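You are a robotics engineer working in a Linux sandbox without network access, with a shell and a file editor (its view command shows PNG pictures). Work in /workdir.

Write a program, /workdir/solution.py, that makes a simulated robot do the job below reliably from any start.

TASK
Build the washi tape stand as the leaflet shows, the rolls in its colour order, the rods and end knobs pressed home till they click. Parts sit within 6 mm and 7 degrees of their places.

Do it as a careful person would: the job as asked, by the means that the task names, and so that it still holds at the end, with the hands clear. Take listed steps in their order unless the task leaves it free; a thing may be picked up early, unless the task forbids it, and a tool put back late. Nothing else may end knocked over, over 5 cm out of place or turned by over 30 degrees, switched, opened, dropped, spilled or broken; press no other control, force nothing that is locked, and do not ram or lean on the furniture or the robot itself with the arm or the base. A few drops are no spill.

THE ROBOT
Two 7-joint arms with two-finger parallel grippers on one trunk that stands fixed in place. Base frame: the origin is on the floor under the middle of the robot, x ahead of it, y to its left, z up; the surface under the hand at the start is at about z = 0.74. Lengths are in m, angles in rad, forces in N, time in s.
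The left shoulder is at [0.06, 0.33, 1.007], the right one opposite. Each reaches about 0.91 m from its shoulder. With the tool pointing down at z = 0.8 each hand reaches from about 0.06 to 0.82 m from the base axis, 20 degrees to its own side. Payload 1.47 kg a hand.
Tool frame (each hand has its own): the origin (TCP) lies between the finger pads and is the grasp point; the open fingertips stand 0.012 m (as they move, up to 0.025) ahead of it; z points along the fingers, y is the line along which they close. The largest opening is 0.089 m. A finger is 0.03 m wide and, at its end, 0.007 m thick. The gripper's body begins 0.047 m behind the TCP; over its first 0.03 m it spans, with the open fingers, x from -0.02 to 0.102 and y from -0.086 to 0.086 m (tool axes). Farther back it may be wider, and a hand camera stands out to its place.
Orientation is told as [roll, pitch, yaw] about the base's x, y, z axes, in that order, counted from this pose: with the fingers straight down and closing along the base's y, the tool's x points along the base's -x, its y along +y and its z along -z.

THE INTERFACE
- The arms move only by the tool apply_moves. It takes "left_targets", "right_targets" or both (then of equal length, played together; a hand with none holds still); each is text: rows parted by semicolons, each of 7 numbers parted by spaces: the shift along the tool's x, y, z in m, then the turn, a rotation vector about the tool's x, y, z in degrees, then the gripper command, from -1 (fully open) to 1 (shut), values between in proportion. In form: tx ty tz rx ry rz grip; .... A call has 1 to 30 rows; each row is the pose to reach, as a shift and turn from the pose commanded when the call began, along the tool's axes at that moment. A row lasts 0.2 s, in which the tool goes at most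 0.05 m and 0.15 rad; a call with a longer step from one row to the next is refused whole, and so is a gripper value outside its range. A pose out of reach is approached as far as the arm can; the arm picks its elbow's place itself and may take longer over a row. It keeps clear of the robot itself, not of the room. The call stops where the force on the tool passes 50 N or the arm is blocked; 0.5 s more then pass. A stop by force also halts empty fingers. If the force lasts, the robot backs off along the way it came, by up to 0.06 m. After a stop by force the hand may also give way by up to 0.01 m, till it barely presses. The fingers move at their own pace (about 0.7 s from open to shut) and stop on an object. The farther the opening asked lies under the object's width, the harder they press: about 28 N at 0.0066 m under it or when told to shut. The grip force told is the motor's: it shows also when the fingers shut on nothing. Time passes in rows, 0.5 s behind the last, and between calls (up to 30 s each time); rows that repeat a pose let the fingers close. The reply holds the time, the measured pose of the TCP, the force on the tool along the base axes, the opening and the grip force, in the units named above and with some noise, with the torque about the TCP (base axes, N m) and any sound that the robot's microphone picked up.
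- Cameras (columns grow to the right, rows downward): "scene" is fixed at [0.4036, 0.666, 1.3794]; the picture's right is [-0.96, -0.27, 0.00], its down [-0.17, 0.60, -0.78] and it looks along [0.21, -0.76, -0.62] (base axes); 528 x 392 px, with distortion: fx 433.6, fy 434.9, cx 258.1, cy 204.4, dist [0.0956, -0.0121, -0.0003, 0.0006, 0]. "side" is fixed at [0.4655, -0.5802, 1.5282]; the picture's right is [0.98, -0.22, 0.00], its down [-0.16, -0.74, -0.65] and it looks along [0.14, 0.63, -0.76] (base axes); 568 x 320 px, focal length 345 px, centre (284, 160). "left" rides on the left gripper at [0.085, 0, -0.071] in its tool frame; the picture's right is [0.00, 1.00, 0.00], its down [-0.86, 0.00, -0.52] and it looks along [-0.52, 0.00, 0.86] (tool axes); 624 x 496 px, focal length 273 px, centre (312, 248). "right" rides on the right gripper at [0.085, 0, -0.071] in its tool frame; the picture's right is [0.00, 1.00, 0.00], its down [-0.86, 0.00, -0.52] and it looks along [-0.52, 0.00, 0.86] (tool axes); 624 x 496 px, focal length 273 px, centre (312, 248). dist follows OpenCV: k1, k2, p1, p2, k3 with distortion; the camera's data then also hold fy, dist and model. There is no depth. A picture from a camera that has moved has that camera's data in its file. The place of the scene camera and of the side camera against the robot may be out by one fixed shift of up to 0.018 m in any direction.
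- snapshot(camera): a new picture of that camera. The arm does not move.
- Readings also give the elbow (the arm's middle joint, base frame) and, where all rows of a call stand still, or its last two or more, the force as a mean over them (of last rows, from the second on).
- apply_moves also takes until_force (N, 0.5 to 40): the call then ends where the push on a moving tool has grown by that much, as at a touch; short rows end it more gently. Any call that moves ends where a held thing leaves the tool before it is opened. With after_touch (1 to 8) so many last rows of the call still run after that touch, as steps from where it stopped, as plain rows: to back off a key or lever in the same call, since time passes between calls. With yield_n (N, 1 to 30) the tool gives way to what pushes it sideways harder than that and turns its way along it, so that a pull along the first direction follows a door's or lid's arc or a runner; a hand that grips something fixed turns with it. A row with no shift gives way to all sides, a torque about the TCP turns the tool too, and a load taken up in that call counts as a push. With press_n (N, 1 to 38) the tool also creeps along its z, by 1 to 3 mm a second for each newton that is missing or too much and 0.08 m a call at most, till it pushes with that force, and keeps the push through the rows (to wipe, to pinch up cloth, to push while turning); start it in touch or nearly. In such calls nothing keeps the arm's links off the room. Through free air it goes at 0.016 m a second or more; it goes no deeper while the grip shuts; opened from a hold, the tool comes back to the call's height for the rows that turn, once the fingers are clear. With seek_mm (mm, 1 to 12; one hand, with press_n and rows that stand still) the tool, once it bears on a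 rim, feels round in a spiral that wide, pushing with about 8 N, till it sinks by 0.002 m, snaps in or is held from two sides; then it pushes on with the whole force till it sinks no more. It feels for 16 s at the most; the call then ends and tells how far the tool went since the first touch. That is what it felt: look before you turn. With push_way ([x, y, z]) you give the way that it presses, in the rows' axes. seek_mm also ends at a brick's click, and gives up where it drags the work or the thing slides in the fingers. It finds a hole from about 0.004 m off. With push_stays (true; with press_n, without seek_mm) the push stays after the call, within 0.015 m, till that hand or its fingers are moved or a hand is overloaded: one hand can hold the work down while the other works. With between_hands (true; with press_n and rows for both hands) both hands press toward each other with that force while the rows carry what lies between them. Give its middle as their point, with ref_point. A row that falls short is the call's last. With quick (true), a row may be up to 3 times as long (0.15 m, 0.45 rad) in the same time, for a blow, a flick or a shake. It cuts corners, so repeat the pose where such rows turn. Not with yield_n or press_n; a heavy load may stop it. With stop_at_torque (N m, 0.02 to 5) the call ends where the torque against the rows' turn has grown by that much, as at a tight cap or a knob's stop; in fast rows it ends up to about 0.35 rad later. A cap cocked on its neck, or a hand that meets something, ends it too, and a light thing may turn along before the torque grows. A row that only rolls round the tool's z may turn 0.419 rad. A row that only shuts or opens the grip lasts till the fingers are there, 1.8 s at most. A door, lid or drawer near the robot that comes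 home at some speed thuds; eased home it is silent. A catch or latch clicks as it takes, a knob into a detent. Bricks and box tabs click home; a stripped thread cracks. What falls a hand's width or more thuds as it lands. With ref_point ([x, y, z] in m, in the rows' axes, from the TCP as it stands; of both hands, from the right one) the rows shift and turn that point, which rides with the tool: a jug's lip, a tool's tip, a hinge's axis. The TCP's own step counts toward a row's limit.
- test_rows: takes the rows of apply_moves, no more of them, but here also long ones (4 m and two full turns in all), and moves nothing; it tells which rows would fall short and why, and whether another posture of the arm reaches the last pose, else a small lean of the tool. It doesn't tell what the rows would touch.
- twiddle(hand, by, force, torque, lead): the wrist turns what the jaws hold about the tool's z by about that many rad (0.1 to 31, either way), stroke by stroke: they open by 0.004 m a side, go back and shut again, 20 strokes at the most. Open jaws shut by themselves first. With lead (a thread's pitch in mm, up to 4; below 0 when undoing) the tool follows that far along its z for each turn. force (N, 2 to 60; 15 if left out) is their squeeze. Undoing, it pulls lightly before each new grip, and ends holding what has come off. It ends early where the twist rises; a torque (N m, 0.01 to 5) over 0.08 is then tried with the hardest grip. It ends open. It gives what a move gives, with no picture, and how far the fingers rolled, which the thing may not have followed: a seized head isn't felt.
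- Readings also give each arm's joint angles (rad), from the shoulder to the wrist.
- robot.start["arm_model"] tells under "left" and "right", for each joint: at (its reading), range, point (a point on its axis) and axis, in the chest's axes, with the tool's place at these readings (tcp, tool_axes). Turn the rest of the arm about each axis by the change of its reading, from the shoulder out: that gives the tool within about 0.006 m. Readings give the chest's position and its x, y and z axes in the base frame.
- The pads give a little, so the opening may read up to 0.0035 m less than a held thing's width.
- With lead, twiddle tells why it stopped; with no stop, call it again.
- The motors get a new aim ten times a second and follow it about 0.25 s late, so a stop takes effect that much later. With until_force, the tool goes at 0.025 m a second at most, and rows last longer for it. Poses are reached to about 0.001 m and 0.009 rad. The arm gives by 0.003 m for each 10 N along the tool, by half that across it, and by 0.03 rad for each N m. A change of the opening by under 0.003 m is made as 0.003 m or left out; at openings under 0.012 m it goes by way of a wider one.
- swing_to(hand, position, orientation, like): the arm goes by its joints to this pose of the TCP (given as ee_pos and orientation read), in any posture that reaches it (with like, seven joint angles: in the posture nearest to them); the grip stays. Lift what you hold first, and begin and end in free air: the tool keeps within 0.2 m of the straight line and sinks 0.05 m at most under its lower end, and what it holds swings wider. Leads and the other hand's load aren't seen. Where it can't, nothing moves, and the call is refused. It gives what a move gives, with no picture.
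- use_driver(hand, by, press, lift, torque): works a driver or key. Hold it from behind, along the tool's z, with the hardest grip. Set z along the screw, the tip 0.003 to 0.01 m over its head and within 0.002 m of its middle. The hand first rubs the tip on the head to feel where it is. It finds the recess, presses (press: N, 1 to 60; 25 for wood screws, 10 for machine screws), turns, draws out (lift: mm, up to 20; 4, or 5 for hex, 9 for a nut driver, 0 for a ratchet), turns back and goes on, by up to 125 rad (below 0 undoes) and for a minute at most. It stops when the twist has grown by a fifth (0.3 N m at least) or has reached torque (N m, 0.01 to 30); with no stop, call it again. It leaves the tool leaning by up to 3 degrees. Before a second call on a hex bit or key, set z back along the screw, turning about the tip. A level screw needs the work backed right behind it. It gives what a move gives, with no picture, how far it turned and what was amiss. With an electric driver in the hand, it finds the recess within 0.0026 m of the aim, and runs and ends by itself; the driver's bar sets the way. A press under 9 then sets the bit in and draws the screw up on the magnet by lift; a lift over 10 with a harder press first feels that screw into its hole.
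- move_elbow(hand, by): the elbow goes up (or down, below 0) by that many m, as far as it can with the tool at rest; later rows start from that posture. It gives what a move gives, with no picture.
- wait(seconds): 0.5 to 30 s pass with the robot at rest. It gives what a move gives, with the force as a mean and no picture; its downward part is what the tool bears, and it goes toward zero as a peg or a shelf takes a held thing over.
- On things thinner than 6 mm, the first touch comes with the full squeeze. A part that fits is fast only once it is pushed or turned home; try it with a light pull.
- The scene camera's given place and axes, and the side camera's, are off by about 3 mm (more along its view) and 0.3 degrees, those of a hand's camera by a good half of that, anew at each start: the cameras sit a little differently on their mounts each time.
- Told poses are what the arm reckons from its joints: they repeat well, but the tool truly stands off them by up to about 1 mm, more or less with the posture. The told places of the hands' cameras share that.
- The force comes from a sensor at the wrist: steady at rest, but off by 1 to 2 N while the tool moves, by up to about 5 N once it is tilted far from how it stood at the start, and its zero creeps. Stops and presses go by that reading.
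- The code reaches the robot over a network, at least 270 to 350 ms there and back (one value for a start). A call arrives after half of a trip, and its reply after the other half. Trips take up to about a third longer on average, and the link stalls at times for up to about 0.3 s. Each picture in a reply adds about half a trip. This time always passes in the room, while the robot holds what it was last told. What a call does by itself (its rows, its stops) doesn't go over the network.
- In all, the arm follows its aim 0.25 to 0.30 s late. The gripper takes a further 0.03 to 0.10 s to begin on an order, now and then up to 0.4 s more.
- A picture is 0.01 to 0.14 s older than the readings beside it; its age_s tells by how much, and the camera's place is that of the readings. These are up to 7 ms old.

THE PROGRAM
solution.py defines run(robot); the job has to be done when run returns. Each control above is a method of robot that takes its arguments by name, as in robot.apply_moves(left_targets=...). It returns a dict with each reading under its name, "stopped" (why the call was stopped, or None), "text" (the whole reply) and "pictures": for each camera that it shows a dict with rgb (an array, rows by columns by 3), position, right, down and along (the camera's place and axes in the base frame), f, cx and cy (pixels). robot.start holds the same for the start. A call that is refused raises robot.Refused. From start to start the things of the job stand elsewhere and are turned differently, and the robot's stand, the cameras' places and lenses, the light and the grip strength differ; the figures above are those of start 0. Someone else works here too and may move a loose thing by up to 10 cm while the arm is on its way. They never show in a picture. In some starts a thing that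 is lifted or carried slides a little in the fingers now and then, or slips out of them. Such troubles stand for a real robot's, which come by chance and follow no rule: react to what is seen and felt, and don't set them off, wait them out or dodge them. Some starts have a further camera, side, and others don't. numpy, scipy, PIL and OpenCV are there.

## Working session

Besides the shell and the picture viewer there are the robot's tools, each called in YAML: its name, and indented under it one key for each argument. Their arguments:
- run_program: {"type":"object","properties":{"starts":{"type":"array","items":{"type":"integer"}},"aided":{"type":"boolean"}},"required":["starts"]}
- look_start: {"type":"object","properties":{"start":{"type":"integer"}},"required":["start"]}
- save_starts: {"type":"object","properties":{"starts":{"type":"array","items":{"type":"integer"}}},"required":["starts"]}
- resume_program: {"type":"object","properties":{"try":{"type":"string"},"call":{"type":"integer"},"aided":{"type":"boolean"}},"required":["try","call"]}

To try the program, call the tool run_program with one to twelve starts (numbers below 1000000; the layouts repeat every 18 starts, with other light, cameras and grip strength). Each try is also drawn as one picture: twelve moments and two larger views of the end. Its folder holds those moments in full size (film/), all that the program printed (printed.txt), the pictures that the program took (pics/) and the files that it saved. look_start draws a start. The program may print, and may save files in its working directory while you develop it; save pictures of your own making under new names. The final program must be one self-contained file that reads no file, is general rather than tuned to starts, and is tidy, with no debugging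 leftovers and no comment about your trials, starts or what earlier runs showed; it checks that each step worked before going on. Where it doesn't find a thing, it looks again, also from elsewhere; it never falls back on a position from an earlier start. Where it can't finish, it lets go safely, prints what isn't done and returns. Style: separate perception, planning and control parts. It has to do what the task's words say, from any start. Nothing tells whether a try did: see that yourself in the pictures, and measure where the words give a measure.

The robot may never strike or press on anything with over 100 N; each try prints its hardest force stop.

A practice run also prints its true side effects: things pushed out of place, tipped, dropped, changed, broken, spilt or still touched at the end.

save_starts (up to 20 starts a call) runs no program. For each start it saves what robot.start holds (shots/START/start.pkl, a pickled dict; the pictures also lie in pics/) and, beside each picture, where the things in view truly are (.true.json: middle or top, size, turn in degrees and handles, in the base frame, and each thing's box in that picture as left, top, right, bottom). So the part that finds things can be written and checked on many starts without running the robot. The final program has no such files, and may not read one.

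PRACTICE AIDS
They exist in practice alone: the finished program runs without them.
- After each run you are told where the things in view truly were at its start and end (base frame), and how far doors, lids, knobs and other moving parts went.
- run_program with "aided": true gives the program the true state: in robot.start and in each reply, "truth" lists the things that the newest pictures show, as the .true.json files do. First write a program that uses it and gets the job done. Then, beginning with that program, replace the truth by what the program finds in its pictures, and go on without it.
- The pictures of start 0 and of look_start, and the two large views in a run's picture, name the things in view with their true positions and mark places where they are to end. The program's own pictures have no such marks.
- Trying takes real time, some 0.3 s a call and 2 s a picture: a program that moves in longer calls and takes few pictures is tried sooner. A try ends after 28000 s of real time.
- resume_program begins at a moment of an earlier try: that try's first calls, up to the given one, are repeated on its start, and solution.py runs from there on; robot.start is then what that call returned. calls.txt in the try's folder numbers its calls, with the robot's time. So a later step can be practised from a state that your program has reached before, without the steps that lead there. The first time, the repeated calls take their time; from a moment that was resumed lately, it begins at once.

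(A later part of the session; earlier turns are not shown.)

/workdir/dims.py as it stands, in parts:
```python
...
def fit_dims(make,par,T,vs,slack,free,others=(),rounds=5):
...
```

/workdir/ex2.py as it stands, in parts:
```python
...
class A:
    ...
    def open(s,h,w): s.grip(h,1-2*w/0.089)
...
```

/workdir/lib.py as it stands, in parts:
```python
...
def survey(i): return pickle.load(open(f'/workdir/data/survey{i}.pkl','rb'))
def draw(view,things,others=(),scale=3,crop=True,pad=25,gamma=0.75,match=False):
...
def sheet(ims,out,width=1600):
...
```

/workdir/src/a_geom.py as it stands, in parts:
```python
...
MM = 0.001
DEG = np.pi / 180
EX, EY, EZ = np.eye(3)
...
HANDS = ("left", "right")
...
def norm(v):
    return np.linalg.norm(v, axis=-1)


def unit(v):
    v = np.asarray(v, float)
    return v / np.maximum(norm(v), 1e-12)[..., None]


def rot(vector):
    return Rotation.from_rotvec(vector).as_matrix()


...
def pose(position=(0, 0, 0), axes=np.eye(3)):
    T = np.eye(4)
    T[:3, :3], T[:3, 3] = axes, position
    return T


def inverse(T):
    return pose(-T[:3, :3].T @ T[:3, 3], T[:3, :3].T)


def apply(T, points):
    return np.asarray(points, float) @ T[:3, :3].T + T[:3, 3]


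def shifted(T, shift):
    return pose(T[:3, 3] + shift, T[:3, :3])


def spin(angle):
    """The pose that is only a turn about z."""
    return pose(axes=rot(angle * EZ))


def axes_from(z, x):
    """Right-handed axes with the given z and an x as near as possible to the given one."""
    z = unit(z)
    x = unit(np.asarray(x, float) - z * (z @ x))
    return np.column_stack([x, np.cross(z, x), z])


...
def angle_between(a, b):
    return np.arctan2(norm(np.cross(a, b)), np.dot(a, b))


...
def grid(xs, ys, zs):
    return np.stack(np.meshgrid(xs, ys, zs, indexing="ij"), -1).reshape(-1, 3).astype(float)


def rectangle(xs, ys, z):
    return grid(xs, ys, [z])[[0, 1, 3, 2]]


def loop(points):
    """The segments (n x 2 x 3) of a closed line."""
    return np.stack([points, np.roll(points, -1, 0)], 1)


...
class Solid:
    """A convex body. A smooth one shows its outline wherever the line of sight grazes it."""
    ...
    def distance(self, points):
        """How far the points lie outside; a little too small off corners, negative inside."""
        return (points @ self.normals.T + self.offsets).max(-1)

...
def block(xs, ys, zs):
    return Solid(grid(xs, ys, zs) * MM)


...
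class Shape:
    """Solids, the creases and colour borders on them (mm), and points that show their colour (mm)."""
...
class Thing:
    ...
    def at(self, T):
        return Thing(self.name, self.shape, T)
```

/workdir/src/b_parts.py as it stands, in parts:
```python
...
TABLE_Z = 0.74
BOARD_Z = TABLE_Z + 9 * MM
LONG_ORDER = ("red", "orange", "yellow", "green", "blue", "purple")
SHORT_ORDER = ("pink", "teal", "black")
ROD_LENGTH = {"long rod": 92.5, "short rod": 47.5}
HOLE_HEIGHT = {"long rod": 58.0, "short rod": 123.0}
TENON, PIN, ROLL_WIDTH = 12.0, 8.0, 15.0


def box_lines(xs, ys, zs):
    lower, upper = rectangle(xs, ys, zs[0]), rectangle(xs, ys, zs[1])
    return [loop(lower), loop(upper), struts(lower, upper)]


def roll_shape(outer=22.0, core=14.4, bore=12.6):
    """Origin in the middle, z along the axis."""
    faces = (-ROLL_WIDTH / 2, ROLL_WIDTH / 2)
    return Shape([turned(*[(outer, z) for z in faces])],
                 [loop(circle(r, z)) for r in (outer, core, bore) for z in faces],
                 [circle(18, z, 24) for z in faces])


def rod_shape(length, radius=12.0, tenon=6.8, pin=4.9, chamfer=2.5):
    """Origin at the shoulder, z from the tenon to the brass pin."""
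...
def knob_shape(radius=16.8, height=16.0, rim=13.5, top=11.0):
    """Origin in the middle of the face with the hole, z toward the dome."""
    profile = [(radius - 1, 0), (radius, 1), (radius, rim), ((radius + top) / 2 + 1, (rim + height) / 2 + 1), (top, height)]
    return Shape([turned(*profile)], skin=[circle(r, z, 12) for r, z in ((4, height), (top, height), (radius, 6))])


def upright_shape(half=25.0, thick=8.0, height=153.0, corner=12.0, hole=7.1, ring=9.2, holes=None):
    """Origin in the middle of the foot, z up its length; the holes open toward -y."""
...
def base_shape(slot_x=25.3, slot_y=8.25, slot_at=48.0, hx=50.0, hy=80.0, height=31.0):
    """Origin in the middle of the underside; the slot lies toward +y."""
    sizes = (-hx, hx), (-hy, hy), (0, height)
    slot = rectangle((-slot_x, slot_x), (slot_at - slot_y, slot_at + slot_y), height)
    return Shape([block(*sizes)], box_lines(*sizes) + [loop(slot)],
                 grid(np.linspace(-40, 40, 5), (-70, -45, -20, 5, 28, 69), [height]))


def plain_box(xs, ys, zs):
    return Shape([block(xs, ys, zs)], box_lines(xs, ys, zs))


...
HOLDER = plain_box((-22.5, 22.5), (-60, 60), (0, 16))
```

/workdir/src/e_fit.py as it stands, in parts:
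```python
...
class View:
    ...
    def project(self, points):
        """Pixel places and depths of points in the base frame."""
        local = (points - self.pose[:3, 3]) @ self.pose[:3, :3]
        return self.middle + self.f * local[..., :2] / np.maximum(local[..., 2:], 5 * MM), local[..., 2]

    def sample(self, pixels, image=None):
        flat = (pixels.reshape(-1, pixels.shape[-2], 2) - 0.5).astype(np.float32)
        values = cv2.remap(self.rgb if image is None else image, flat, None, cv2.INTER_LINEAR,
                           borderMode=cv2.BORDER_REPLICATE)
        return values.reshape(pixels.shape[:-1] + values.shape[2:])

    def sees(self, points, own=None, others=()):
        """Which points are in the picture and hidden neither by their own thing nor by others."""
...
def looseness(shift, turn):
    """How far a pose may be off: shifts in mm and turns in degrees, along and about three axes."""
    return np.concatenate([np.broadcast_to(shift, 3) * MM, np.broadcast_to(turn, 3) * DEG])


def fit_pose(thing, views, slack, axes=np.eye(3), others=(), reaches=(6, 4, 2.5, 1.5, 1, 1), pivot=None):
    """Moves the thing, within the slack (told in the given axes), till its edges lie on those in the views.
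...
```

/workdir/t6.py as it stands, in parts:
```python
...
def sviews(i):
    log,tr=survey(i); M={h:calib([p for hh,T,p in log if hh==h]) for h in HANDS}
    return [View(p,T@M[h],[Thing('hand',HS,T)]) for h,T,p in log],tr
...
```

View /workdir/v/a.png

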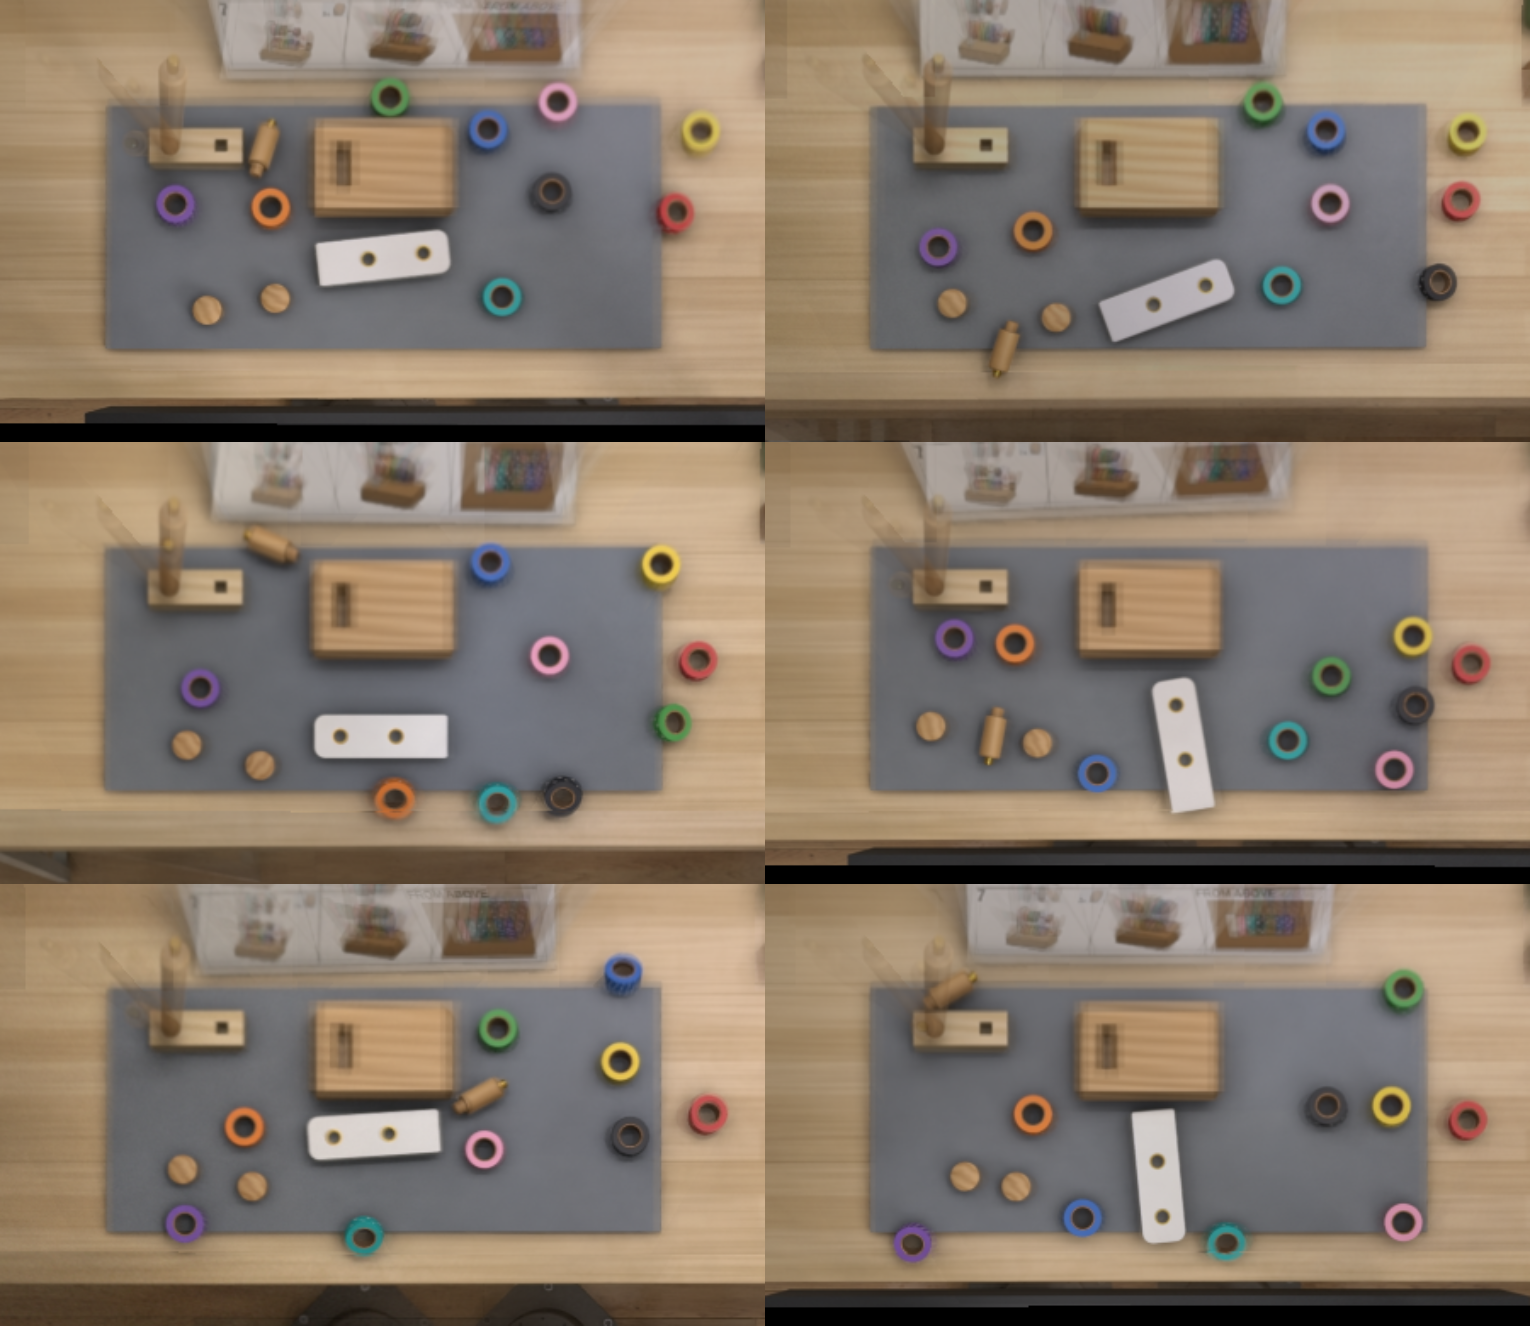

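```bash
cd /workdir; cat > src/f_find.py <<'EOF'
# ======================================================================================
# Perception: finding the parts
# ======================================================================================

# Colours as (red, green, blue) over the board's grey, with their spread in tint and in log brightness.
PALETTE = {
    "red": ((1.78, 0.75, 0.74), 0.045, 0.5), "orange": ((1.92, 1.12, 0.59), 0.035, 0.5),
    "yellow": ((2.06, 1.81, 0.76), 0.04, 0.5), "green": ((0.87, 1.39, 0.82), 0.05, 0.5),
    "teal": ((0.56, 1.41, 1.40), 0.05, 0.5), "blue": ((0.70, 0.98, 1.56), 0.05, 0.5),
    "purple": ((1.05, 0.74, 1.34), 0.05, 0.5), "pink": ((2.01, 1.43, 1.65), 0.03, 0.4),
    "black": ((0.58, 0.56, 0.56), 0.03, 0.22), "grey": ((0.97, 0.97, 0.97), 0.02, 0.2),
    "white": ((1.90, 1.85, 1.78), 0.02, 0.22), "wood": ((1.42, 1.08, 0.75), 0.025, 0.4),
    "table": ((1.55, 1.31, 1.00), 0.015, 0.25),
}


def tint(rgb):
    """Red against green, green against blue, and log brightness."""
    rgb = np.asarray(rgb, np.float32)
    total = rgb.sum(-1) + 0.03
    return (rgb[..., 0] - rgb[..., 1]) / total, (rgb[..., 1] - rgb[..., 2]) / total, np.log(total)


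def cover(view, things, grow=0.0):
    """The pixels that the things take up."""
    mask = np.zeros(view.rgb.shape[:2], np.uint8)
    for thing in things:
        for solid in thing.shape.solids:
            points = solid.corners + grow * unit(solid.corners - solid.centre)
            if not solid.smooth:
                points = np.linspace(points[:, None], points[None], 12).reshape(-1, 3)
            pixels, depth = view.project(apply(thing.pose, points))
            if (depth > 10 * MM).sum() > 2:
                cv2.fillConvexPoly(mask, cv2.convexHull(pixels[depth > 10 * MM].astype(np.int32)), 1)
    return mask > 0


def colours_at(view, points):
    points = points[view.sees(points)]
    return view.sample(view.project(points)[0][None])[0] if len(points) else np.zeros((0, 3))


def board_spots(board, xs=np.linspace(-0.14, 0.14, 29), ys=np.linspace(-0.32, 0.32, 65), z=0.0):
    return apply(board.pose, grid(xs, ys, [z]))


def colour_cast(views, board):
    """The tint that one camera gives to the grey board."""
    grey = np.median(np.vstack([colours_at(view, board_spots(board)) for view in views]), 0)
    return grey / grey.mean()


def classify(view, board, cast):
    """Gives the view, for each colour of the palette, a picture of how likely each pixel has it."""
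    bare = colours_at(view, board_spots(board)) / cast
    red, blue, _ = tint(bare)
    bare = bare[np.hypot(red, blue) < 0.025]
    level = np.percentile(bare, 45) if len(bare) > 12 else 0.75 * np.median(view.rgb)
    rgb = view.rgb / np.float32(cast * level)
    palette = dict(PALETTE)
    rim = np.vstack([colours_at(view, board_spots(board, xs=(-0.17, 0.16), z=-9 * MM)),
                     colours_at(view, board_spots(board, ys=(-0.38, -0.35, 0.35, 0.38), z=-9 * MM))]) / (cast * level)
    rim = rim[tint(rim)[1] > 0.04]
    if len(rim) > 20:
        palette["table"] = (np.median(rim, 0), *palette["table"][1:])
    features, odds = tint(rgb), {}
    for name, (colour, spread, range_) in palette.items():
        red, blue, light = (a - b for a, b in zip(features, tint(colour)))
        odds[name] = (1 + ((red ** 2 + blue ** 2) / spread ** 2 + (light / range_) ** 2) / 8) ** -5.5 / (spread * range_)
    on_board = cover(view, [board])
    odds["wood"] = odds["wood"] + odds["table"] * on_board
    odds["table"] = odds["table"] * ~on_board
    total = sum(odds.values()) + 1e-4
    view.likely = {name: (value / total).astype(np.float32) for name, value in odds.items()}


@dataclass
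class Stance:
    """One way in which a part rests: its pose over a spot, the height of its telling section, and its turns."""
    rest: np.ndarray
    level: float
    turns: np.ndarray
    flips: tuple = (0.0,)


@dataclass
class Kind:
    shape: Shape
    colour: str
    stances: list
    bore: float = 0.0


def half_turn(step):
    return np.arange(0, 180, step) * DEG


def rod_kind(name):
    length = ROD_LENGTH[name] * MM
    lying = Stance(pose((-length / 2, 0, 12 * MM), axes_from(EX, EZ)), 12 * MM, half_turn(12), (0, np.pi))
    in_holder = Stance(pose((0, 0, 16 * MM)), 12 * MM + length, [0])
    return Kind(RODS[name], "wood", [lying, in_holder])


KINDS = {colour: Kind(ROLL, colour, [Stance(pose((0, 0, 7.5 * MM)), 14 * MM, [0])], 12.6 * MM)
         for colour in LONG_ORDER + SHORT_ORDER}
KINDS.update({
    "board": Kind(BOARD, "grey", [Stance(pose(), -1 * MM, np.arange(-24, 25, 3) * DEG)]),
    "base": Kind(BASE, "wood", [Stance(pose(), 30 * MM, half_turn(6), (0, np.pi))]),
    "holder": Kind(HOLDER, "wood", [Stance(pose(), 15 * MM, half_turn(6))]),
    "upright": Kind(UPRIGHT, "white", [Stance(pose((-76 * MM, 0, 8 * MM), axes_from(EX, -EY)), 15 * MM,
                                              half_turn(5), (0, np.pi))]),
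    "long rod": rod_kind("long rod"), "short rod": rod_kind("short rod"),
    "first knob": Kind(KNOB, "wood", [Stance(pose(), 12 * MM, [0])]),
})
KINDS["second knob"] = KINDS["first knob"]


def evidence(views, colour, cells, known):
    """For each cell, from -1 to 1, whether the views show the colour there; 0 where none sees it."""
    total, weight = np.zeros((2, *cells.shape[:2]))
    for view in views:
        pixels, depth = view.project(cells)
        free = np.float32(~cover(view, [*view.screens, *known], 2 * MM))
        free[[0, -1]], free[:, [0, -1]] = 0, 0
        eye = view.pose[:3, 3] - cells
        share = view.sample(pixels, free) * (depth > 0.02) * np.maximum(eye[..., 2], 0) / norm(eye) ** 3
        total += share * (2 * view.sample(pixels, view.likely[colour]) - 1)
        weight += share
    return np.float32(total / (weight + 0.05))


def stencil(kind, stance, turn, cell):
    """Weights that add up the part's section and take off a band around it."""
    reach = np.ceil((kind.shape.radius + 22 * MM) / cell)
    steps = np.arange(-reach, reach + 1) * cell
    points = apply(inverse(spin(turn) @ stance.rest), grid(steps, steps, [stance.level]))
    outside = np.min([solid.distance(points) for solid in kind.shape.solids], 0)
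    outside = np.maximum(outside, kind.bore - norm(points[:, :2])) if kind.bore else outside
    inside, band = outside < -0.5 * MM, (outside > 1.5 * cell) & (outside < 5 * cell)
    return np.float32(inside / inside.sum() - band / band.sum()).reshape(len(steps), -1)


def candidates(kind, views, area, known, cell, count):
    """The best places of a kind within the area (two corners), as (stance, pose of the spot), by colour alone."""
    xs, ys = (np.arange(low, high, cell) for low, high in zip(*area))
    found = []
    for stance in kind.stances:
        cells = grid(xs, ys, [BOARD_Z + stance.level]).reshape(len(xs), len(ys), 3)
        shown = evidence(views, kind.colour, cells, known)
        scores = np.array([cv2.filter2D(shown, -1, stencil(kind, stance, turn, cell), borderType=cv2.BORDER_CONSTANT)
                           for turn in stance.turns])
        best = scores.max(0)
        for _ in range(count):
            i, j = np.unravel_index(best.argmax(), best.shape)
            if best[i, j] < 0.55:
                break
            spot = pose((xs[i], ys[j], BOARD_Z)) @ spin(stance.turns[scores[:, i, j].argmax()])
            found.append((best[i, j], stance, spot))
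            best[norm(cells[..., :2] - (xs[i], ys[j])) < 14 * MM] = 0
    top = max([score for score, _, _ in found], default=0)
    return [(stance, spot) for score, stance, spot in found if score > 0.55 * top]


def beyond_edge(board, point):
    """How far a point lies outside the board (negative: on it), and the way out."""
    local = apply(inverse(board.pose), point)[:2]
    excess = np.abs(local) - (0.15, 0.33)
    axis = excess.argmax()
    return excess[axis], board.pose[:3, axis] * np.sign(local[axis])


FLAT, LEANING = looseness((8, 8, 1), (1.5, 1.5, 10)), looseness((8, 8, 3), 10)


def resting(thing, board):
    """The poses, each with its slack, that a thing seen over a spot may have: on the board, the table or both."""
    outside, out = beyond_edge(board, thing.centre)
    reach = ((apply(thing.pose, thing.shape.solids[0].corners) - thing.centre) @ out).max()
    ways = [(thing.pose, FLAT)] if outside < 8 * MM else []
    lowered = shifted(thing.pose, (TABLE_Z - BOARD_Z) * EZ)
    if outside > reach - 8 * MM:
        ways.append((lowered, FLAT))
    if -8 * MM < outside < reach + 5 * MM:
        lean = rot(np.cross(EZ, out) * np.arctan2(BOARD_Z - TABLE_Z, reach + np.clip(outside, 0, reach)))
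        heel = np.append((thing.centre + reach * out)[:2], TABLE_Z)
        ways.append((pose(heel - lean @ heel, lean) @ lowered, LEANING))
    return ways


def colour_share(thing, colour, views, known):
    """How much of the thing's visible surface has the colour, and how much of its surface was seen."""
    points, shares = apply(thing.pose, thing.shape.skin), [np.zeros(0)]
    for view in views:
        seen = points[view.sees(points, thing, known)]
        if len(seen):
            shares.append(view.sample(view.project(seen)[0][None], view.likely[colour])[0])
    shares = np.concatenate(shares)
    return (shares.mean() if len(shares) else 0.0), len(shares) / max(len(points), 1)


def sharpest(views, point, count=4):
    """The views that show a point best."""
    def rank(view):
        pixel, depth = view.project(point)
        inside = depth > 0.02 and (pixel > 10).all() and (pixel < view.size - 10).all()
        return norm(view.pose[:3, 3] - point) + 0.5 * (not view.sees(point[None])[0]) + 5 * (not inside)
    return [view for view in sorted(views, key=rank)[:count] if rank(view) < 5]


def appraise(thing, slack, views, known, reaches=(6, 4, 2.5, 1.5, 1)):
    """Fits a guess to the pictures; gives the fitted thing and how well edges and colour agree with it."""
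    views = sharpest(views, thing.centre)
    fit = fit_pose(thing, views, slack, others=known, reaches=reaches)
    thing = thing.at(fit.pose)
    if len(thing.shape.skin) == 0:
        return thing, fit.support
    share, seen = colour_share(thing, KINDS[thing.name].colour, views, known)
    return thing, fit.support * min(share / 0.7, 1) * min(seen / 0.2, 1)


def locate(name, views, area, known, board):
    """The likeliest pose of a part in the area and its merit, or (None, 0)."""
    kind, results = KINDS[name], [(None, 0.0)]
    for stance, spot in candidates(kind, views, area, known, 2 * MM, 3):
        for flip in stance.flips:
            thing = Thing(name, kind.shape, spot @ spin(flip) @ stance.rest)
            results += [appraise(thing.at(T), slack, views, known) for T, slack in resting(thing, board)]
    return max(results, key=lambda result: result[1])


def find_board(views):
    """The grey board on the wooden table, and how well its edges agree with the views."""
    for view in views:
        red, blue, light = tint(view.rgb / np.median(view.rgb))
        view.likely = {"grey": np.float32((red + blue < 0.05) & (light < np.log(3.0)))}
    guesses = candidates(KINDS["board"], views, ((0.0, -0.8), (1.1, 0.8)), [], 5 * MM, 1)
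    if not guesses:
        return None, 0.0
    board = Thing("board", BOARD, guesses[0][1])
    fit = fit_pose(board, views, looseness((10, 10, 0.2), (0.02, 0.02, 3)), reaches=(12, 8, 5, 3, 2, 1.5))
    return board.at(fit.pose), fit.support


EOF
cat > t7.py <<'EOF'
from t6 import *
ORDER=['base','holder','upright',*LONG_ORDER,*SHORT_ORDER,'long rod','short rod','first knob','second knob']
def find_all(i):
    V,tr=sviews(i); t0=time.time()
    board,s=find_board(V[:4]); b=[t for t in tr if t['name']=='project board'][0]['centre']
    out='%2d board %s %.2f'%(i,((board.pose[:2,3]-b[:2])/MM).round(1),s)
    log=survey(i)[0]
    for h in HANDS:
        vs=[v for v,l in zip(V,log) if l[0]==h]; cast=colour_cast(vs,board)
        for v in vs: classify(v,board,cast)
    c=board.pose[:2,3]; area=(c-(0.23,0.47),c+(0.23,0.47)); known=[]; rows=[]
    for n in ORDER:
        t,m=locate(n,V,area,known,board)
        if t is None: rows.append((n,0,99,0)); continue
        known.append(t)
        nm={'base':'stand base','first knob':'end knob','second knob':'end knob'}.get(n,'washi roll' if KINDS[n].bore else n)
        c=[x for x in tr if x['name']==nm]
        if not c: rows.append((n,m,0,0)); print('   holder',((t.centre-board.pose[:3,3])/MM).round(1)); continue
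        x=min(c,key=lambda x:norm(t.centre-x['centre'])); 
        rows.append((n,m,(t.centre-x['centre'])/MM,abs(np.degrees(angle_between(t.pose[:3,2],EZ))-x['tilt']) if nm=='washi roll' else 0))
    print(out,'t=%.1f'%(time.time()-t0),' '.join('%s:%.2f/%.0f%s'%(n[:3],m,norm(np.atleast_1d(e)),'/t%.0f'%a if a>3 else '') for n,m,e,a in rows))
    return V,board,known,rows
if __name__=='__main__':
  E=[]
  for i in map(int,sys.argv[1:]):
    V,board,known,rows=find_all(i); E+=[e for n,m,e,a in rows if KINDS[n].bore and np.ndim(e)]
  print(np.mean(E,0),np.std(E,0))
EOF
time python3 t7.py 1 4 6 9 13 16
```

```text
   holder [ 91.8 214.1   8.5]
 1 board [-0.8  0.8] 0.80 t=4.9 bas:0.76/1 hol:0.53/0 upr:0.76/1 red:0.73/2 ora:0.72/2 yel:0.76/1 gre:0.75/2 blu:0.74/1 pur:0.69/2 pin:0.75/1 tea:0.69/1 bla:0.80/1 lon:0.29/413 sho:0.79/2 fir:0.87/1 sec:0.83/1
   holder [ 92.6 225.5   7.5]
 4 board [-2.7 -0. ] 0.62 t=5.1 bas:0.69/1 hol:0.48/0 upr:0.65/2 red:0.35/5 ora:0.50/2 yel:0.43/10 gre:0.65/0 blu:0.66/0 pur:0.68/2 pin:0.68/0 tea:0.62/0 bla:0.78/0 lon:0.80/2 sho:0.70/3 fir:0.66/1 sec:0.64/1
   holder [ 91.8 226.1   7.8]
 6 board [-2.4  0. ] 0.55 t=5.0 bas:0.72/2 hol:0.34/0 upr:0.71/3 red:0.79/2 ora:0.60/3 yel:0.69/1 gre:0.80/1 blu:0.67/1 pur:0.60/3 pin:0.62/1 tea:0.61/1 bla:0.81/1 lon:0.70/1 sho:0.64/1 fir:0.67/1 sec:0.54/2
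   holder [ 92.1 224.2   7.6]
 9 board [-0.2  2. ] 0.63 t=4.7 bas:0.71/1 hol:0.49/0 upr:0.62/4 red:0.74/2 ora:0.61/1 yel:0.72/2 gre:0.63/3 blu:0.67/1 pur:0.62/1 pin:0.66/2 tea:0.63/2 bla:0.73/2 lon:0.26/358 sho:0.63/1 fir:0.66/1 sec:0.61/1
   holder [ 89.  225.    8.6]
13 board [ 0.3 -0.4] 0.76 t=5.2 bas:0.72/1 hol:0.44/0 upr:0.69/2 red:0.76/1 ora:0.68/1 yel:0.69/1 gre:0.71/1 blu:0.74/1 pur:0.67/1 pin:0.69/2 tea:0.66/0 bla:0.87/1 lon:0.80/1 sho:0.72/1 fir:0.75/1 sec:0.75/0
   holder [ 92.1 225.9   9. ]
16 board [-0.7  0.5] 0.63 t=4.7 bas:0.78/2 hol:0.51/0 upr:0.74/3 red:0.81/2 ora:0.72/1 yel:0.73/1 gre:0.75/1 blu:0.82/1 pur:0.78/1 pin:0.80/1 tea:0.76/3 bla:0.78/1 lon:0.29/395 sho:0.64/1 fir:0.65/1 sec:0.64/1
[-0.5194 -0.0149 -0.2359] [1.3291 1.0555 1.068 ]
real	0m30.596s
user	0m36.946s
sys	0m0.818s
```

```bash
cd /workdir; cat > t4.py <<'EOF'
from dims import *
F=sorted(glob.glob('runs/004_start10/pics/0[0-9][0-9]_left.png'))[1:]
V=views(F); ims=[]
def holder(hx,hy,h,at,pk):
    s=((-hx,hx),(-hy,hy),(0,h))
    return Shape([block(*s)],box_lines(*s)+[loop(rectangle((-pk,pk),(-at-pk,-at+pk),h))])
rod=Thing('r',RODS['long rod'],pose((0.48,0.25,0.765)))
vs=[V[i] for i in (6,7,8)]
ts=fit_dims(holder,dict(hx=20,hy=55,h=16,at=30,pk=7),pose((0.48,0.22,0.749)),vs,looseness([1,1,0.5],0.3),['hx','hy','h','at','pk'],others=[rod])
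sheet([draw(v,[t],[rod],scale=3,pad=8) for v,t in zip(vs,ts)],'v/a.png')
EOF
python3 t4.py
```

```text
{'hx': 20.09, 'hy': 55.12, 'h': 15.05, 'at': 30.11, 'pk': 7.28} rms 0.191
    [ 0.4515 -0.6728 -0.0783] [-0.0899 -0.049   0.1982]
    [-0.1987 -0.4105 -0.1518] [0.0008 0.0282 0.089 ]
    [ 0.1404 -0.7943 -0.3985] [ 0.0285 -0.6947  0.1302]
```

```bash
cd /workdir; python3 - <<'EOF'
s=open('src/b_parts.py').read()
s=s[:s.index("def plain_box")]+'''def holder_shape():
    """The block on the board in which a rod may stand."""
    sizes = (-20, 20), (-55, 55), (0, HOLDER_HEIGHT)
    return Shape([block(*sizes)], box_lines(*sizes), grid((-14, 14), np.linspace(-45, 45, 7), [HOLDER_HEIGHT]))


def leaflet_shape():
    """The leaning sheet and its prop; origin under the middle of its lower edge."""
    sheet = np.array([(0, -210, 1), (0, 210, 1), (138, 210, 264), (138, -210, 264)], float)
    return Shape([Solid(np.vstack([sheet, grid((2, 193), (-210, 210), [0])]) * MM)], [loop(sheet)])


ROLL, KNOB, UPRIGHT, BASE = roll_shape(), knob_shape(), upright_shape(), base_shape()
RODS = {name: rod_shape(length) for name, length in ROD_LENGTH.items()}
BOARD = Shape([block((-150, 150), (-330, 330), (-9, 0))], [loop(rectangle((-150, 150), (-330, 330), 0))])


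'''
s=s.replace("TENON, PIN, ROLL_WIDTH = 12.0, 8.0, 15.0","TENON, PIN, ROLL_WIDTH = 12.0, 8.0, 15.0\nSLOT_PLACE, SLOT_DEPTH, BASE_HEIGHT = 48.0, 22.0, 31.0\nHOLDER_HEIGHT, POCKETS = 15.5, (-30.0, 30.0)\nKNOBS = (\"first knob\", \"second knob\")")
open('src/b_parts.py','w').write(s)
s=open('src/f_find.py').read()
s=s.replace("    stances: list\n","    stances: list\n    cell: float = 2 * MM\n")
s=s.replace('''    lying = Stance(pose((-length / 2, 0, 12 * MM), axes_from(EX, EZ)), 12 * MM, half_turn(12), (0, np.pi))
    in_holder = Stance(pose((0, 0, 16 * MM)), 12 * MM + length, [0])
    return Kind(RODS[name], "wood", [lying, in_holder])
''','''    lying = Stance(pose((-length / 2, 0, 12 * MM), axes_from(EX, EZ)), 12 * MM, half_turn(12), (0, np.pi))
    return Kind(RODS[name], "wood", [lying])
''')
s=s.replace("[0])], 12.6 * MM)","[0])], bore=12.6 * MM)")
s=s.replace('''np.arange(-24, 25, 3) * DEG)]),''','''np.arange(-24, 25, 3) * DEG)], 5 * MM),
    "leaflet": Kind(leaflet_shape(), "white", [Stance(pose(), 3 * MM, np.arange(-24, 25, 3) * DEG)], 5 * MM),''').replace("Kind(HOLDER,","Kind(holder_shape(),")
s=s.replace("def stencil(kind, stance, turn, cell):","def stencil(kind, stance, turn):").replace("    reach = np.ceil((kind.shape.radius + 22 * MM) / cell)","    cell = kind.cell\n    reach = np.ceil(norm(apply(stance.rest, kind.shape.corners)[:, :2]).max() / cell) + 6")
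s=s.replace("def candidates(kind, views, area, known, cell, count):","def candidates(kind, views, area, known, count=3):").replace("np.arange(low, high, cell)","np.arange(low, high, kind.cell)").replace("stencil(kind, stance, turn, cell)","stencil(kind, stance, turn)")
s=s.replace("[], 5 * MM, 1)","[], 1)")
s=s[:s.index("def locate(")]+'''def locate(name, views, area, known, board):
    """The likeliest pose of a part in the area and its merit, or (None, 0)."""
    kind, guesses = KINDS[name], []
    for stance, spot in candidates(kind, views, area, known):
        for flip in stance.flips:
            guesses += resting(Thing(name, kind.shape, spot @ spin(flip) @ stance.rest), board)
    if name in RODS:
        guesses += [(holder.pose @ pose((0, pocket * MM, (HOLDER_HEIGHT + 0.5) * MM)), looseness(1.5, 2))
                    for holder in known if holder.name == "holder" for pocket in POCKETS]
    reaches = np.array([6, 4, 2.5, 1.5, 1]) if kind.cell < 3 * MM else np.array([14, 10, 6, 4, 2, 1.5])
    results = [appraise(Thing(name, kind.shape, T), slack, views, known, reaches) for T, slack in guesses]
    return max(results, key=lambda result: result[1], default=(None, 0.0))


'''+s[s.index("def find_board"):]
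open('src/f_find.py','w').write(s)
s=open('t7.py').read()
s=s.replace("ORDER=['base',","ORDER=['leaflet','base',").replace("t,m=locate(n,V,area,known,board)","t,m=locate(n,V,(c0+(0.1,-0.45),c0+(0.45,0.45)) if n=='leaflet' else area,known,board)").replace("c=board.pose[:2,3];","c0=c=board.pose[:2,3];")
s=s.replace("print('   holder',((t.centre-board.pose[:3,3])/MM).round(1));","")
open('t7.py','w').write(s)
EOF
time python3 t7.py 0 1 2 3 4 5 6 7 8 9 10 11 12 13 14 15 16 17; df -h /workdir | tail -1
```

```text
 0 board [-0.1  0.7] 0.75 t=5.0 lea:0.89/0 bas:0.73/0 hol:0.00/99 upr:0.75/2 red:0.74/1 ora:0.75/1 yel:0.79/1 gre:0.78/1 blu:0.78/1 pur:0.74/1 pin:0.72/1 tea:0.78/1 bla:0.85/1 lon:0.42/53 sho:0.75/1 fir:0.85/1 sec:0.76/1
 1 board [-0.8  0.8] 0.80 t=4.8 lea:0.59/34 bas:0.76/1 hol:0.00/99 upr:0.76/1 red:0.73/2 ora:0.72/2 yel:0.76/1 gre:0.73/2 blu:0.74/1 pur:0.69/2 pin:0.74/1 tea:0.69/1 bla:0.80/1 lon:0.40/349 sho:0.78/2 fir:0.87/1 sec:0.83/1
 2 board [-1.5  0.5] 0.73 t=4.8 lea:0.80/5 bas:0.76/1 hol:0.00/99 upr:0.73/3 red:0.75/1 ora:0.75/1 yel:0.77/1 gre:0.76/2 blu:0.73/1 pur:0.73/1 pin:0.76/1 tea:0.78/1 bla:0.85/3 lon:0.37/554 sho:0.64/1 fir:0.85/0 sec:0.81/1
 3 board [-0.2  0.4] 0.60 t=5.0 lea:0.68/5 bas:0.68/1 hol:0.00/99 upr:0.67/2 red:0.80/1 ora:0.61/1 yel:0.83/1 gre:0.72/1 blu:0.71/1 pur:0.72/2 pin:0.62/1 tea:0.74/1 bla:0.80/1 lon:0.43/318 sho:0.63/2 fir:0.65/1 sec:0.64/1
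 4 board [-2.7 -0. ] 0.62 t=5.2 lea:0.52/0 bas:0.69/1 hol:0.00/99 upr:0.65/2 red:0.35/5 ora:0.50/2 yel:0.43/10 gre:0.65/0 blu:0.66/0 pur:0.68/2 pin:0.68/0 tea:0.62/0 bla:0.78/0 lon:0.30/51 sho:0.70/3 fir:0.66/1 sec:0.64/1
 5 board [-1.8  0.5] 0.65 t=5.1 lea:0.45/74 bas:0.61/1 hol:0.00/99 upr:0.54/1 red:0.77/3 ora:0.64/0 yel:0.80/2 gre:0.69/0 blu:0.83/2 pur:0.62/0 pin:0.69/2 tea:0.68/2 bla:0.77/2 lon:0.43/54 sho:0.62/2 fir:0.68/0 sec:0.67/0
 6 board [-2.4  0. ] 0.55 t=5.0 lea:0.48/0 bas:0.72/2 hol:0.00/99 upr:0.71/3 red:0.79/2 ora:0.60/3 yel:0.69/1 gre:0.80/1 blu:0.67/1 pur:0.60/3 pin:0.62/1 tea:0.61/1 bla:0.81/1 lon:0.44/51 sho:0.64/1 fir:0.67/1 sec:0.54/2
 7 board [ 0.4 -0.4] 0.72 t=5.0 lea:0.39/63 bas:0.65/1 hol:0.00/99 upr:0.60/3 red:0.33/7 ora:0.65/1 yel:0.73/0 gre:0.71/1 blu:0.74/1 pur:0.66/1 pin:0.70/1/t4 tea:0.78/1 bla:0.82/1 lon:0.41/54 sho:0.63/1 fir:0.68/1 sec:0.66/1
 8 board [-0.6 -0.8] 0.71 t=4.8 lea:0.41/81 bas:0.77/1 hol:0.00/99 upr:0.66/2 red:0.80/1 ora:0.79/2 yel:0.79/1 gre:0.82/1 blu:0.74/0 pur:0.65/0 pin:0.72/1 tea:0.79/1 bla:0.76/1 lon:0.27/293 sho:0.36/122 fir:0.76/1 sec:0.69/1
 9 board [-0.2  2. ] 0.63 t=4.6 lea:0.47/49 bas:0.71/1 hol:0.00/99 upr:0.62/4 red:0.74/2 ora:0.61/1 yel:0.72/2 gre:0.63/3 blu:0.67/1 pur:0.62/1 pin:0.66/2 tea:0.63/2 bla:0.73/2 lon:0.24/213 sho:0.34/243 fir:0.66/1 sec:0.61/1
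10 board [0.4 0.2] 0.63 t=4.6 lea:0.34/77 bas:0.66/3 hol:0.00/99 upr:0.60/3 red:0.73/2 ora:0.63/1 yel:0.67/2 gre:0.60/2 blu:0.66/3 pur:0.63/1 pin:0.58/3 tea:0.55/2 bla:0.86/2 lon:0.24/196 sho:0.30/251 fir:0.66/0 sec:0.58/1
11 board [-1.  -0.6] 0.79 t=4.5 lea:0.54/4 bas:0.78/1 hol:0.00/99 upr:0.78/2 red:0.33/8 ora:0.75/1 yel:0.76/1 gre:0.74/1 blu:0.74/1 pur:0.77/2 pin:0.74/1 tea:0.76/1 bla:0.84/1 lon:0.31/736 sho:0.28/439 fir:0.80/1 sec:0.74/1
12 board [ 0.7 -0.1] 0.68 t=4.6 lea:0.60/7 bas:0.68/1 hol:0.00/99 upr:0.63/3 red:0.76/2 ora:0.74/1 yel:0.73/1 gre:0.70/1 blu:0.68/2 pur:0.70/1 pin:0.64/1 tea:0.79/1 bla:0.73/1 lon:0.41/54 sho:0.64/1 fir:0.83/0 sec:0.75/0
13 board [ 0.3 -0.4] 0.76 t=4.5 lea:0.57/6 bas:0.72/1 hol:0.00/99 upr:0.69/2 red:0.76/1 ora:0.68/1 yel:0.69/1 gre:0.71/1 blu:0.74/1 pur:0.67/1 pin:0.69/2 tea:0.66/0 bla:0.87/1 lon:0.37/738 sho:0.72/1 fir:0.75/1 sec:0.75/0
14 board [-0.9  0.2] 0.62 t=4.8 lea:0.60/6 bas:0.63/3 hol:0.00/99 upr:0.43/2 red:0.78/2 ora:0.58/1 yel:0.74/1 gre:0.65/1 blu:0.61/2 pur:0.56/4 pin:0.68/1 tea:0.60/1 bla:0.70/1 lon:0.24/339 sho:0.66/2 fir:0.64/1 sec:0.58/1
15 board [-1.1  1. ] 0.74 t=4.5 lea:0.62/4 bas:0.82/1 hol:0.00/99 upr:0.78/2 red:0.77/1 ora:0.74/1 yel:0.83/2 gre:0.75/1 blu:0.81/1 pur:0.75/1 pin:0.78/1 tea:0.82/0 bla:0.85/1 lon:0.36/495 sho:0.53/2 fir:0.83/1 sec:0.79/1
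16 board [-0.7  0.5] 0.63 t=4.5 lea:0.73/5 bas:0.78/2 hol:0.00/99 upr:0.74/3 red:0.81/2 ora:0.72/1 yel:0.73/1 gre:0.75/1 blu:0.82/1 pur:0.78/1 pin:0.80/1 tea:0.76/3 bla:0.78/1 lon:0.42/54 sho:0.61/1 fir:0.65/1 sec:0.64/1
17 board [0.7 0.2] 0.49 t=4.6 lea:0.75/0 bas:0.63/2 hol:0.00/99 upr:0.70/4 red:0.82/2 ora:0.57/2 yel:0.79/1 gre:0.72/1 blu:0.70/1 pur:0.78/2 pin:0.82/1 tea:0.68/1 bla:0.76/1 lon:0.45/55 sho:0.65/2 fir:0.63/2 sec:0.62/2
[-0.1966  0.0548 -0.2564] [1.2659 0.9634 0.8767]
/dev/vda        252G  2.0G   80G   3% /<string>:648: RuntimeWarning: invalid value encountered in divide

real	1m28.669s
user	1m35.322s
sys	0m1.708s
```

```bash
cd /workdir; python3 - <<'EOF'
s=open('src/f_find.py').read()
s=s.replace('Stance(pose(), 15 * MM, half_turn(6))','Stance(pose(), 14 * MM, half_turn(6))')
s=s.replace("def candidates(kind, views, area, known, count=3):","def candidates(kind, views, area, known, board=None, count=3):")
s=s.replace('''        shown = evidence(''','''        if board is not None:
            outside = (np.abs(apply(inverse(board.pose), cells)[..., :2]) - BOARD_HALF).max(-1)
            cells[..., 2] -= (BOARD_Z - TABLE_Z) * np.clip(outside / 0.02, 0, 1)
        shown = evidence(''')
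s=s.replace("np.abs(local) - (0.15, 0.33)","np.abs(local) - BOARD_HALF").replace("candidates(kind, views, area, known):\n        for flip","candidates(kind, views, area, known, board):\n        for flip").replace("[], 1)","[], count=1)")
s=s.replace('''    reaches = np.array([6''','''    if name == "leaflet":
        guesses = [(T @ pose((0, side, 0)), slack) for T, slack in guesses[:1] for side in np.arange(-5, 6) * 0.02]
    reaches = np.array([6''')
open('src/f_find.py','w').write(s)
s=open('src/b_parts.py').read()
s=s.replace("BOARD_Z = TABLE_Z + 9 * MM\n","BOARD_Z = TABLE_Z + 9 * MM\nBOARD_HALF = np.array([0.15, 0.33])\n")
open('src/b_parts.py','w').write(s)
EOF
python3 -c "
from lib import *
for i in range(18):
  tr=survey(i)[1]; b=[t for t in tr if t['name']=='project board'][0]
  print(i,[(np.array(t['centre'])-b['centre'],t['size'],t['yaw']) for t in tr if t['name']=='leaflet'])
"; python3 t7.py 0 1 4 5 7 8 9 10 11 14
```

```text
0 []
1 [(array([ 0.282, -0.022,  0.121]), [0.42, 0.193, 0.265], -90.0)]
2 [(array([0.265, 0.012, 0.121]), [0.42, 0.193, 0.265], -91.0)]
3 [(array([0.28 , 0.   , 0.121]), [0.42, 0.193, 0.265], -90.0)]
4 []
5 [(array([0.266, 0.092, 0.121]), [0.42, 0.193, 0.265], -90.0)]
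6 []
7 [(array([0.268, 0.075, 0.121]), [0.42, 0.193, 0.265], -91.0)]
8 [(array([0.288, 0.006, 0.121]), [0.42, 0.193, 0.265], -90.0)]
9 [(array([0.288, 0.052, 0.121]), [0.42, 0.193, 0.265], -88.0)]
10 [(array([0.281, 0.006, 0.121]), [0.42, 0.193, 0.265], -89.0)]
11 [(array([0.286, 0.052, 0.121]), [0.42, 0.193, 0.265], -85.0)]
12 [(array([ 0.285, -0.05 ,  0.121]), [0.42, 0.193, 0.265], -88.0)]
13 [(array([0.268, 0.012, 0.121]), [0.42, 0.193, 0.265], -89.0)]
14 [(array([0.283, 0.022, 0.121]), [0.42, 0.193, 0.265], -90.0)]
15 [(array([0.28 , 0.   , 0.121]), [0.42, 0.193, 0.265], -90.0)]
16 [(array([0.28 , 0.001, 0.121]), [0.42, 0.193, 0.265], -90.0)]
17 []
 0 board [-0.1  0.7] 0.75 t=5.0 lea:0.87/0 bas:0.73/0 hol:0.81/0 upr:0.75/2 red:0.74/1 ora:0.75/1 yel:0.79/1 gre:0.78/1 blu:0.78/1 pur:0.74/1 pin:0.72/1 tea:0.78/1 bla:0.85/1 lon:0.84/1 sho:0.75/1 fir:0.85/1 sec:0.76/1
 1 board [-0.8  0.8] 0.80 t=5.3 lea:0.54/5 bas:0.76/1 hol:0.79/0 upr:0.76/1 red:0.73/2 ora:0.72/2 yel:0.76/1 gre:0.75/2 blu:0.74/1 pur:0.69/2 pin:0.75/1 tea:0.69/1 bla:0.80/1 lon:0.81/2 sho:0.78/2 fir:0.87/1 sec:0.83/1
 4 board [-2.7 -0. ] 0.62 t=5.4 lea:0.60/0 bas:0.69/1 hol:0.76/0 upr:0.65/2 red:0.74/1 ora:0.50/2 yel:0.78/1 gre:0.66/0 blu:0.66/0 pur:0.68/2 pin:0.68/0 tea:0.62/0 bla:0.78/0 lon:0.85/3 sho:0.70/3 fir:0.66/1 sec:0.64/1
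 5 board [-1.8  0.5] 0.65 t=4.9 lea:0.62/4 bas:0.61/1 hol:0.68/0 upr:0.54/1 red:0.75/3 ora:0.64/0 yel:0.80/2 gre:0.69/0 blu:0.83/2 pur:0.62/0 pin:0.69/2 tea:0.68/2 bla:0.77/2 lon:0.65/0 sho:0.62/2 fir:0.68/0 sec:0.67/0
 7 board [ 0.4 -0.4] 0.72 t=5.2 lea:0.60/5 bas:0.65/1 hol:0.68/0 upr:0.60/3 red:0.80/1 ora:0.65/1 yel:0.73/0 gre:0.71/1 blu:0.74/1 pur:0.66/1 pin:0.70/1/t3 tea:0.78/1 bla:0.83/1 lon:0.59/1 sho:0.62/1 fir:0.68/1 sec:0.66/1
 8 board [-0.6 -0.8] 0.71 t=5.1 lea:0.70/6 bas:0.77/1 hol:0.79/0 upr:0.66/2 red:0.80/1 ora:0.79/2 yel:0.79/1 gre:0.82/1 blu:0.74/0 pur:0.65/0 pin:0.72/1 tea:0.79/1 bla:0.76/1 lon:0.85/1 sho:0.79/1 fir:0.76/1 sec:0.69/1
 9 board [-0.2  2. ] 0.63 t=5.5 lea:0.55/3 bas:0.71/1 hol:0.77/0 upr:0.62/4 red:0.74/2 ora:0.61/1 yel:0.72/2 gre:0.63/3 blu:0.67/1 pur:0.62/1 pin:0.66/2 tea:0.63/2 bla:0.73/2 lon:0.64/1 sho:0.63/1 fir:0.66/1 sec:0.61/1
10 board [0.4 0.2] 0.63 t=5.5 lea:0.46/8 bas:0.66/3 hol:0.77/0 upr:0.60/3 red:0.73/2 ora:0.63/1 yel:0.67/2 gre:0.60/2 blu:0.66/3 pur:0.63/1 pin:0.59/3 tea:0.55/2 bla:0.86/2 lon:0.71/2 sho:0.54/1 fir:0.66/0 sec:0.58/1
11 board [-1.  -0.6] 0.79 t=4.9 lea:0.54/4 bas:0.78/1 hol:0.79/0 upr:0.78/2 red:0.73/1 ora:0.75/1 yel:0.76/1 gre:0.74/1 blu:0.74/1 pur:0.77/2 pin:0.74/1 tea:0.76/1 bla:0.84/1 lon:0.80/1 sho:0.52/0 fir:0.80/1 sec:0.74/1
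14 board [-0.9  0.2] 0.62 t=6.1 lea:0.61/6 bas:0.63/3 hol:0.63/0 upr:0.43/2 red:0.78/2 ora:0.58/1 yel:0.73/1 gre:0.65/1 blu:0.61/2 pur:0.57/4 pin:0.68/1 tea:0.60/1 bla:0.70/1 lon:0.65/2 sho:0.65/2 fir:0.64/1 sec:0.58/1
[-0.073  -0.0575 -0.2237] [0.7229 0.8597 0.9034]
```

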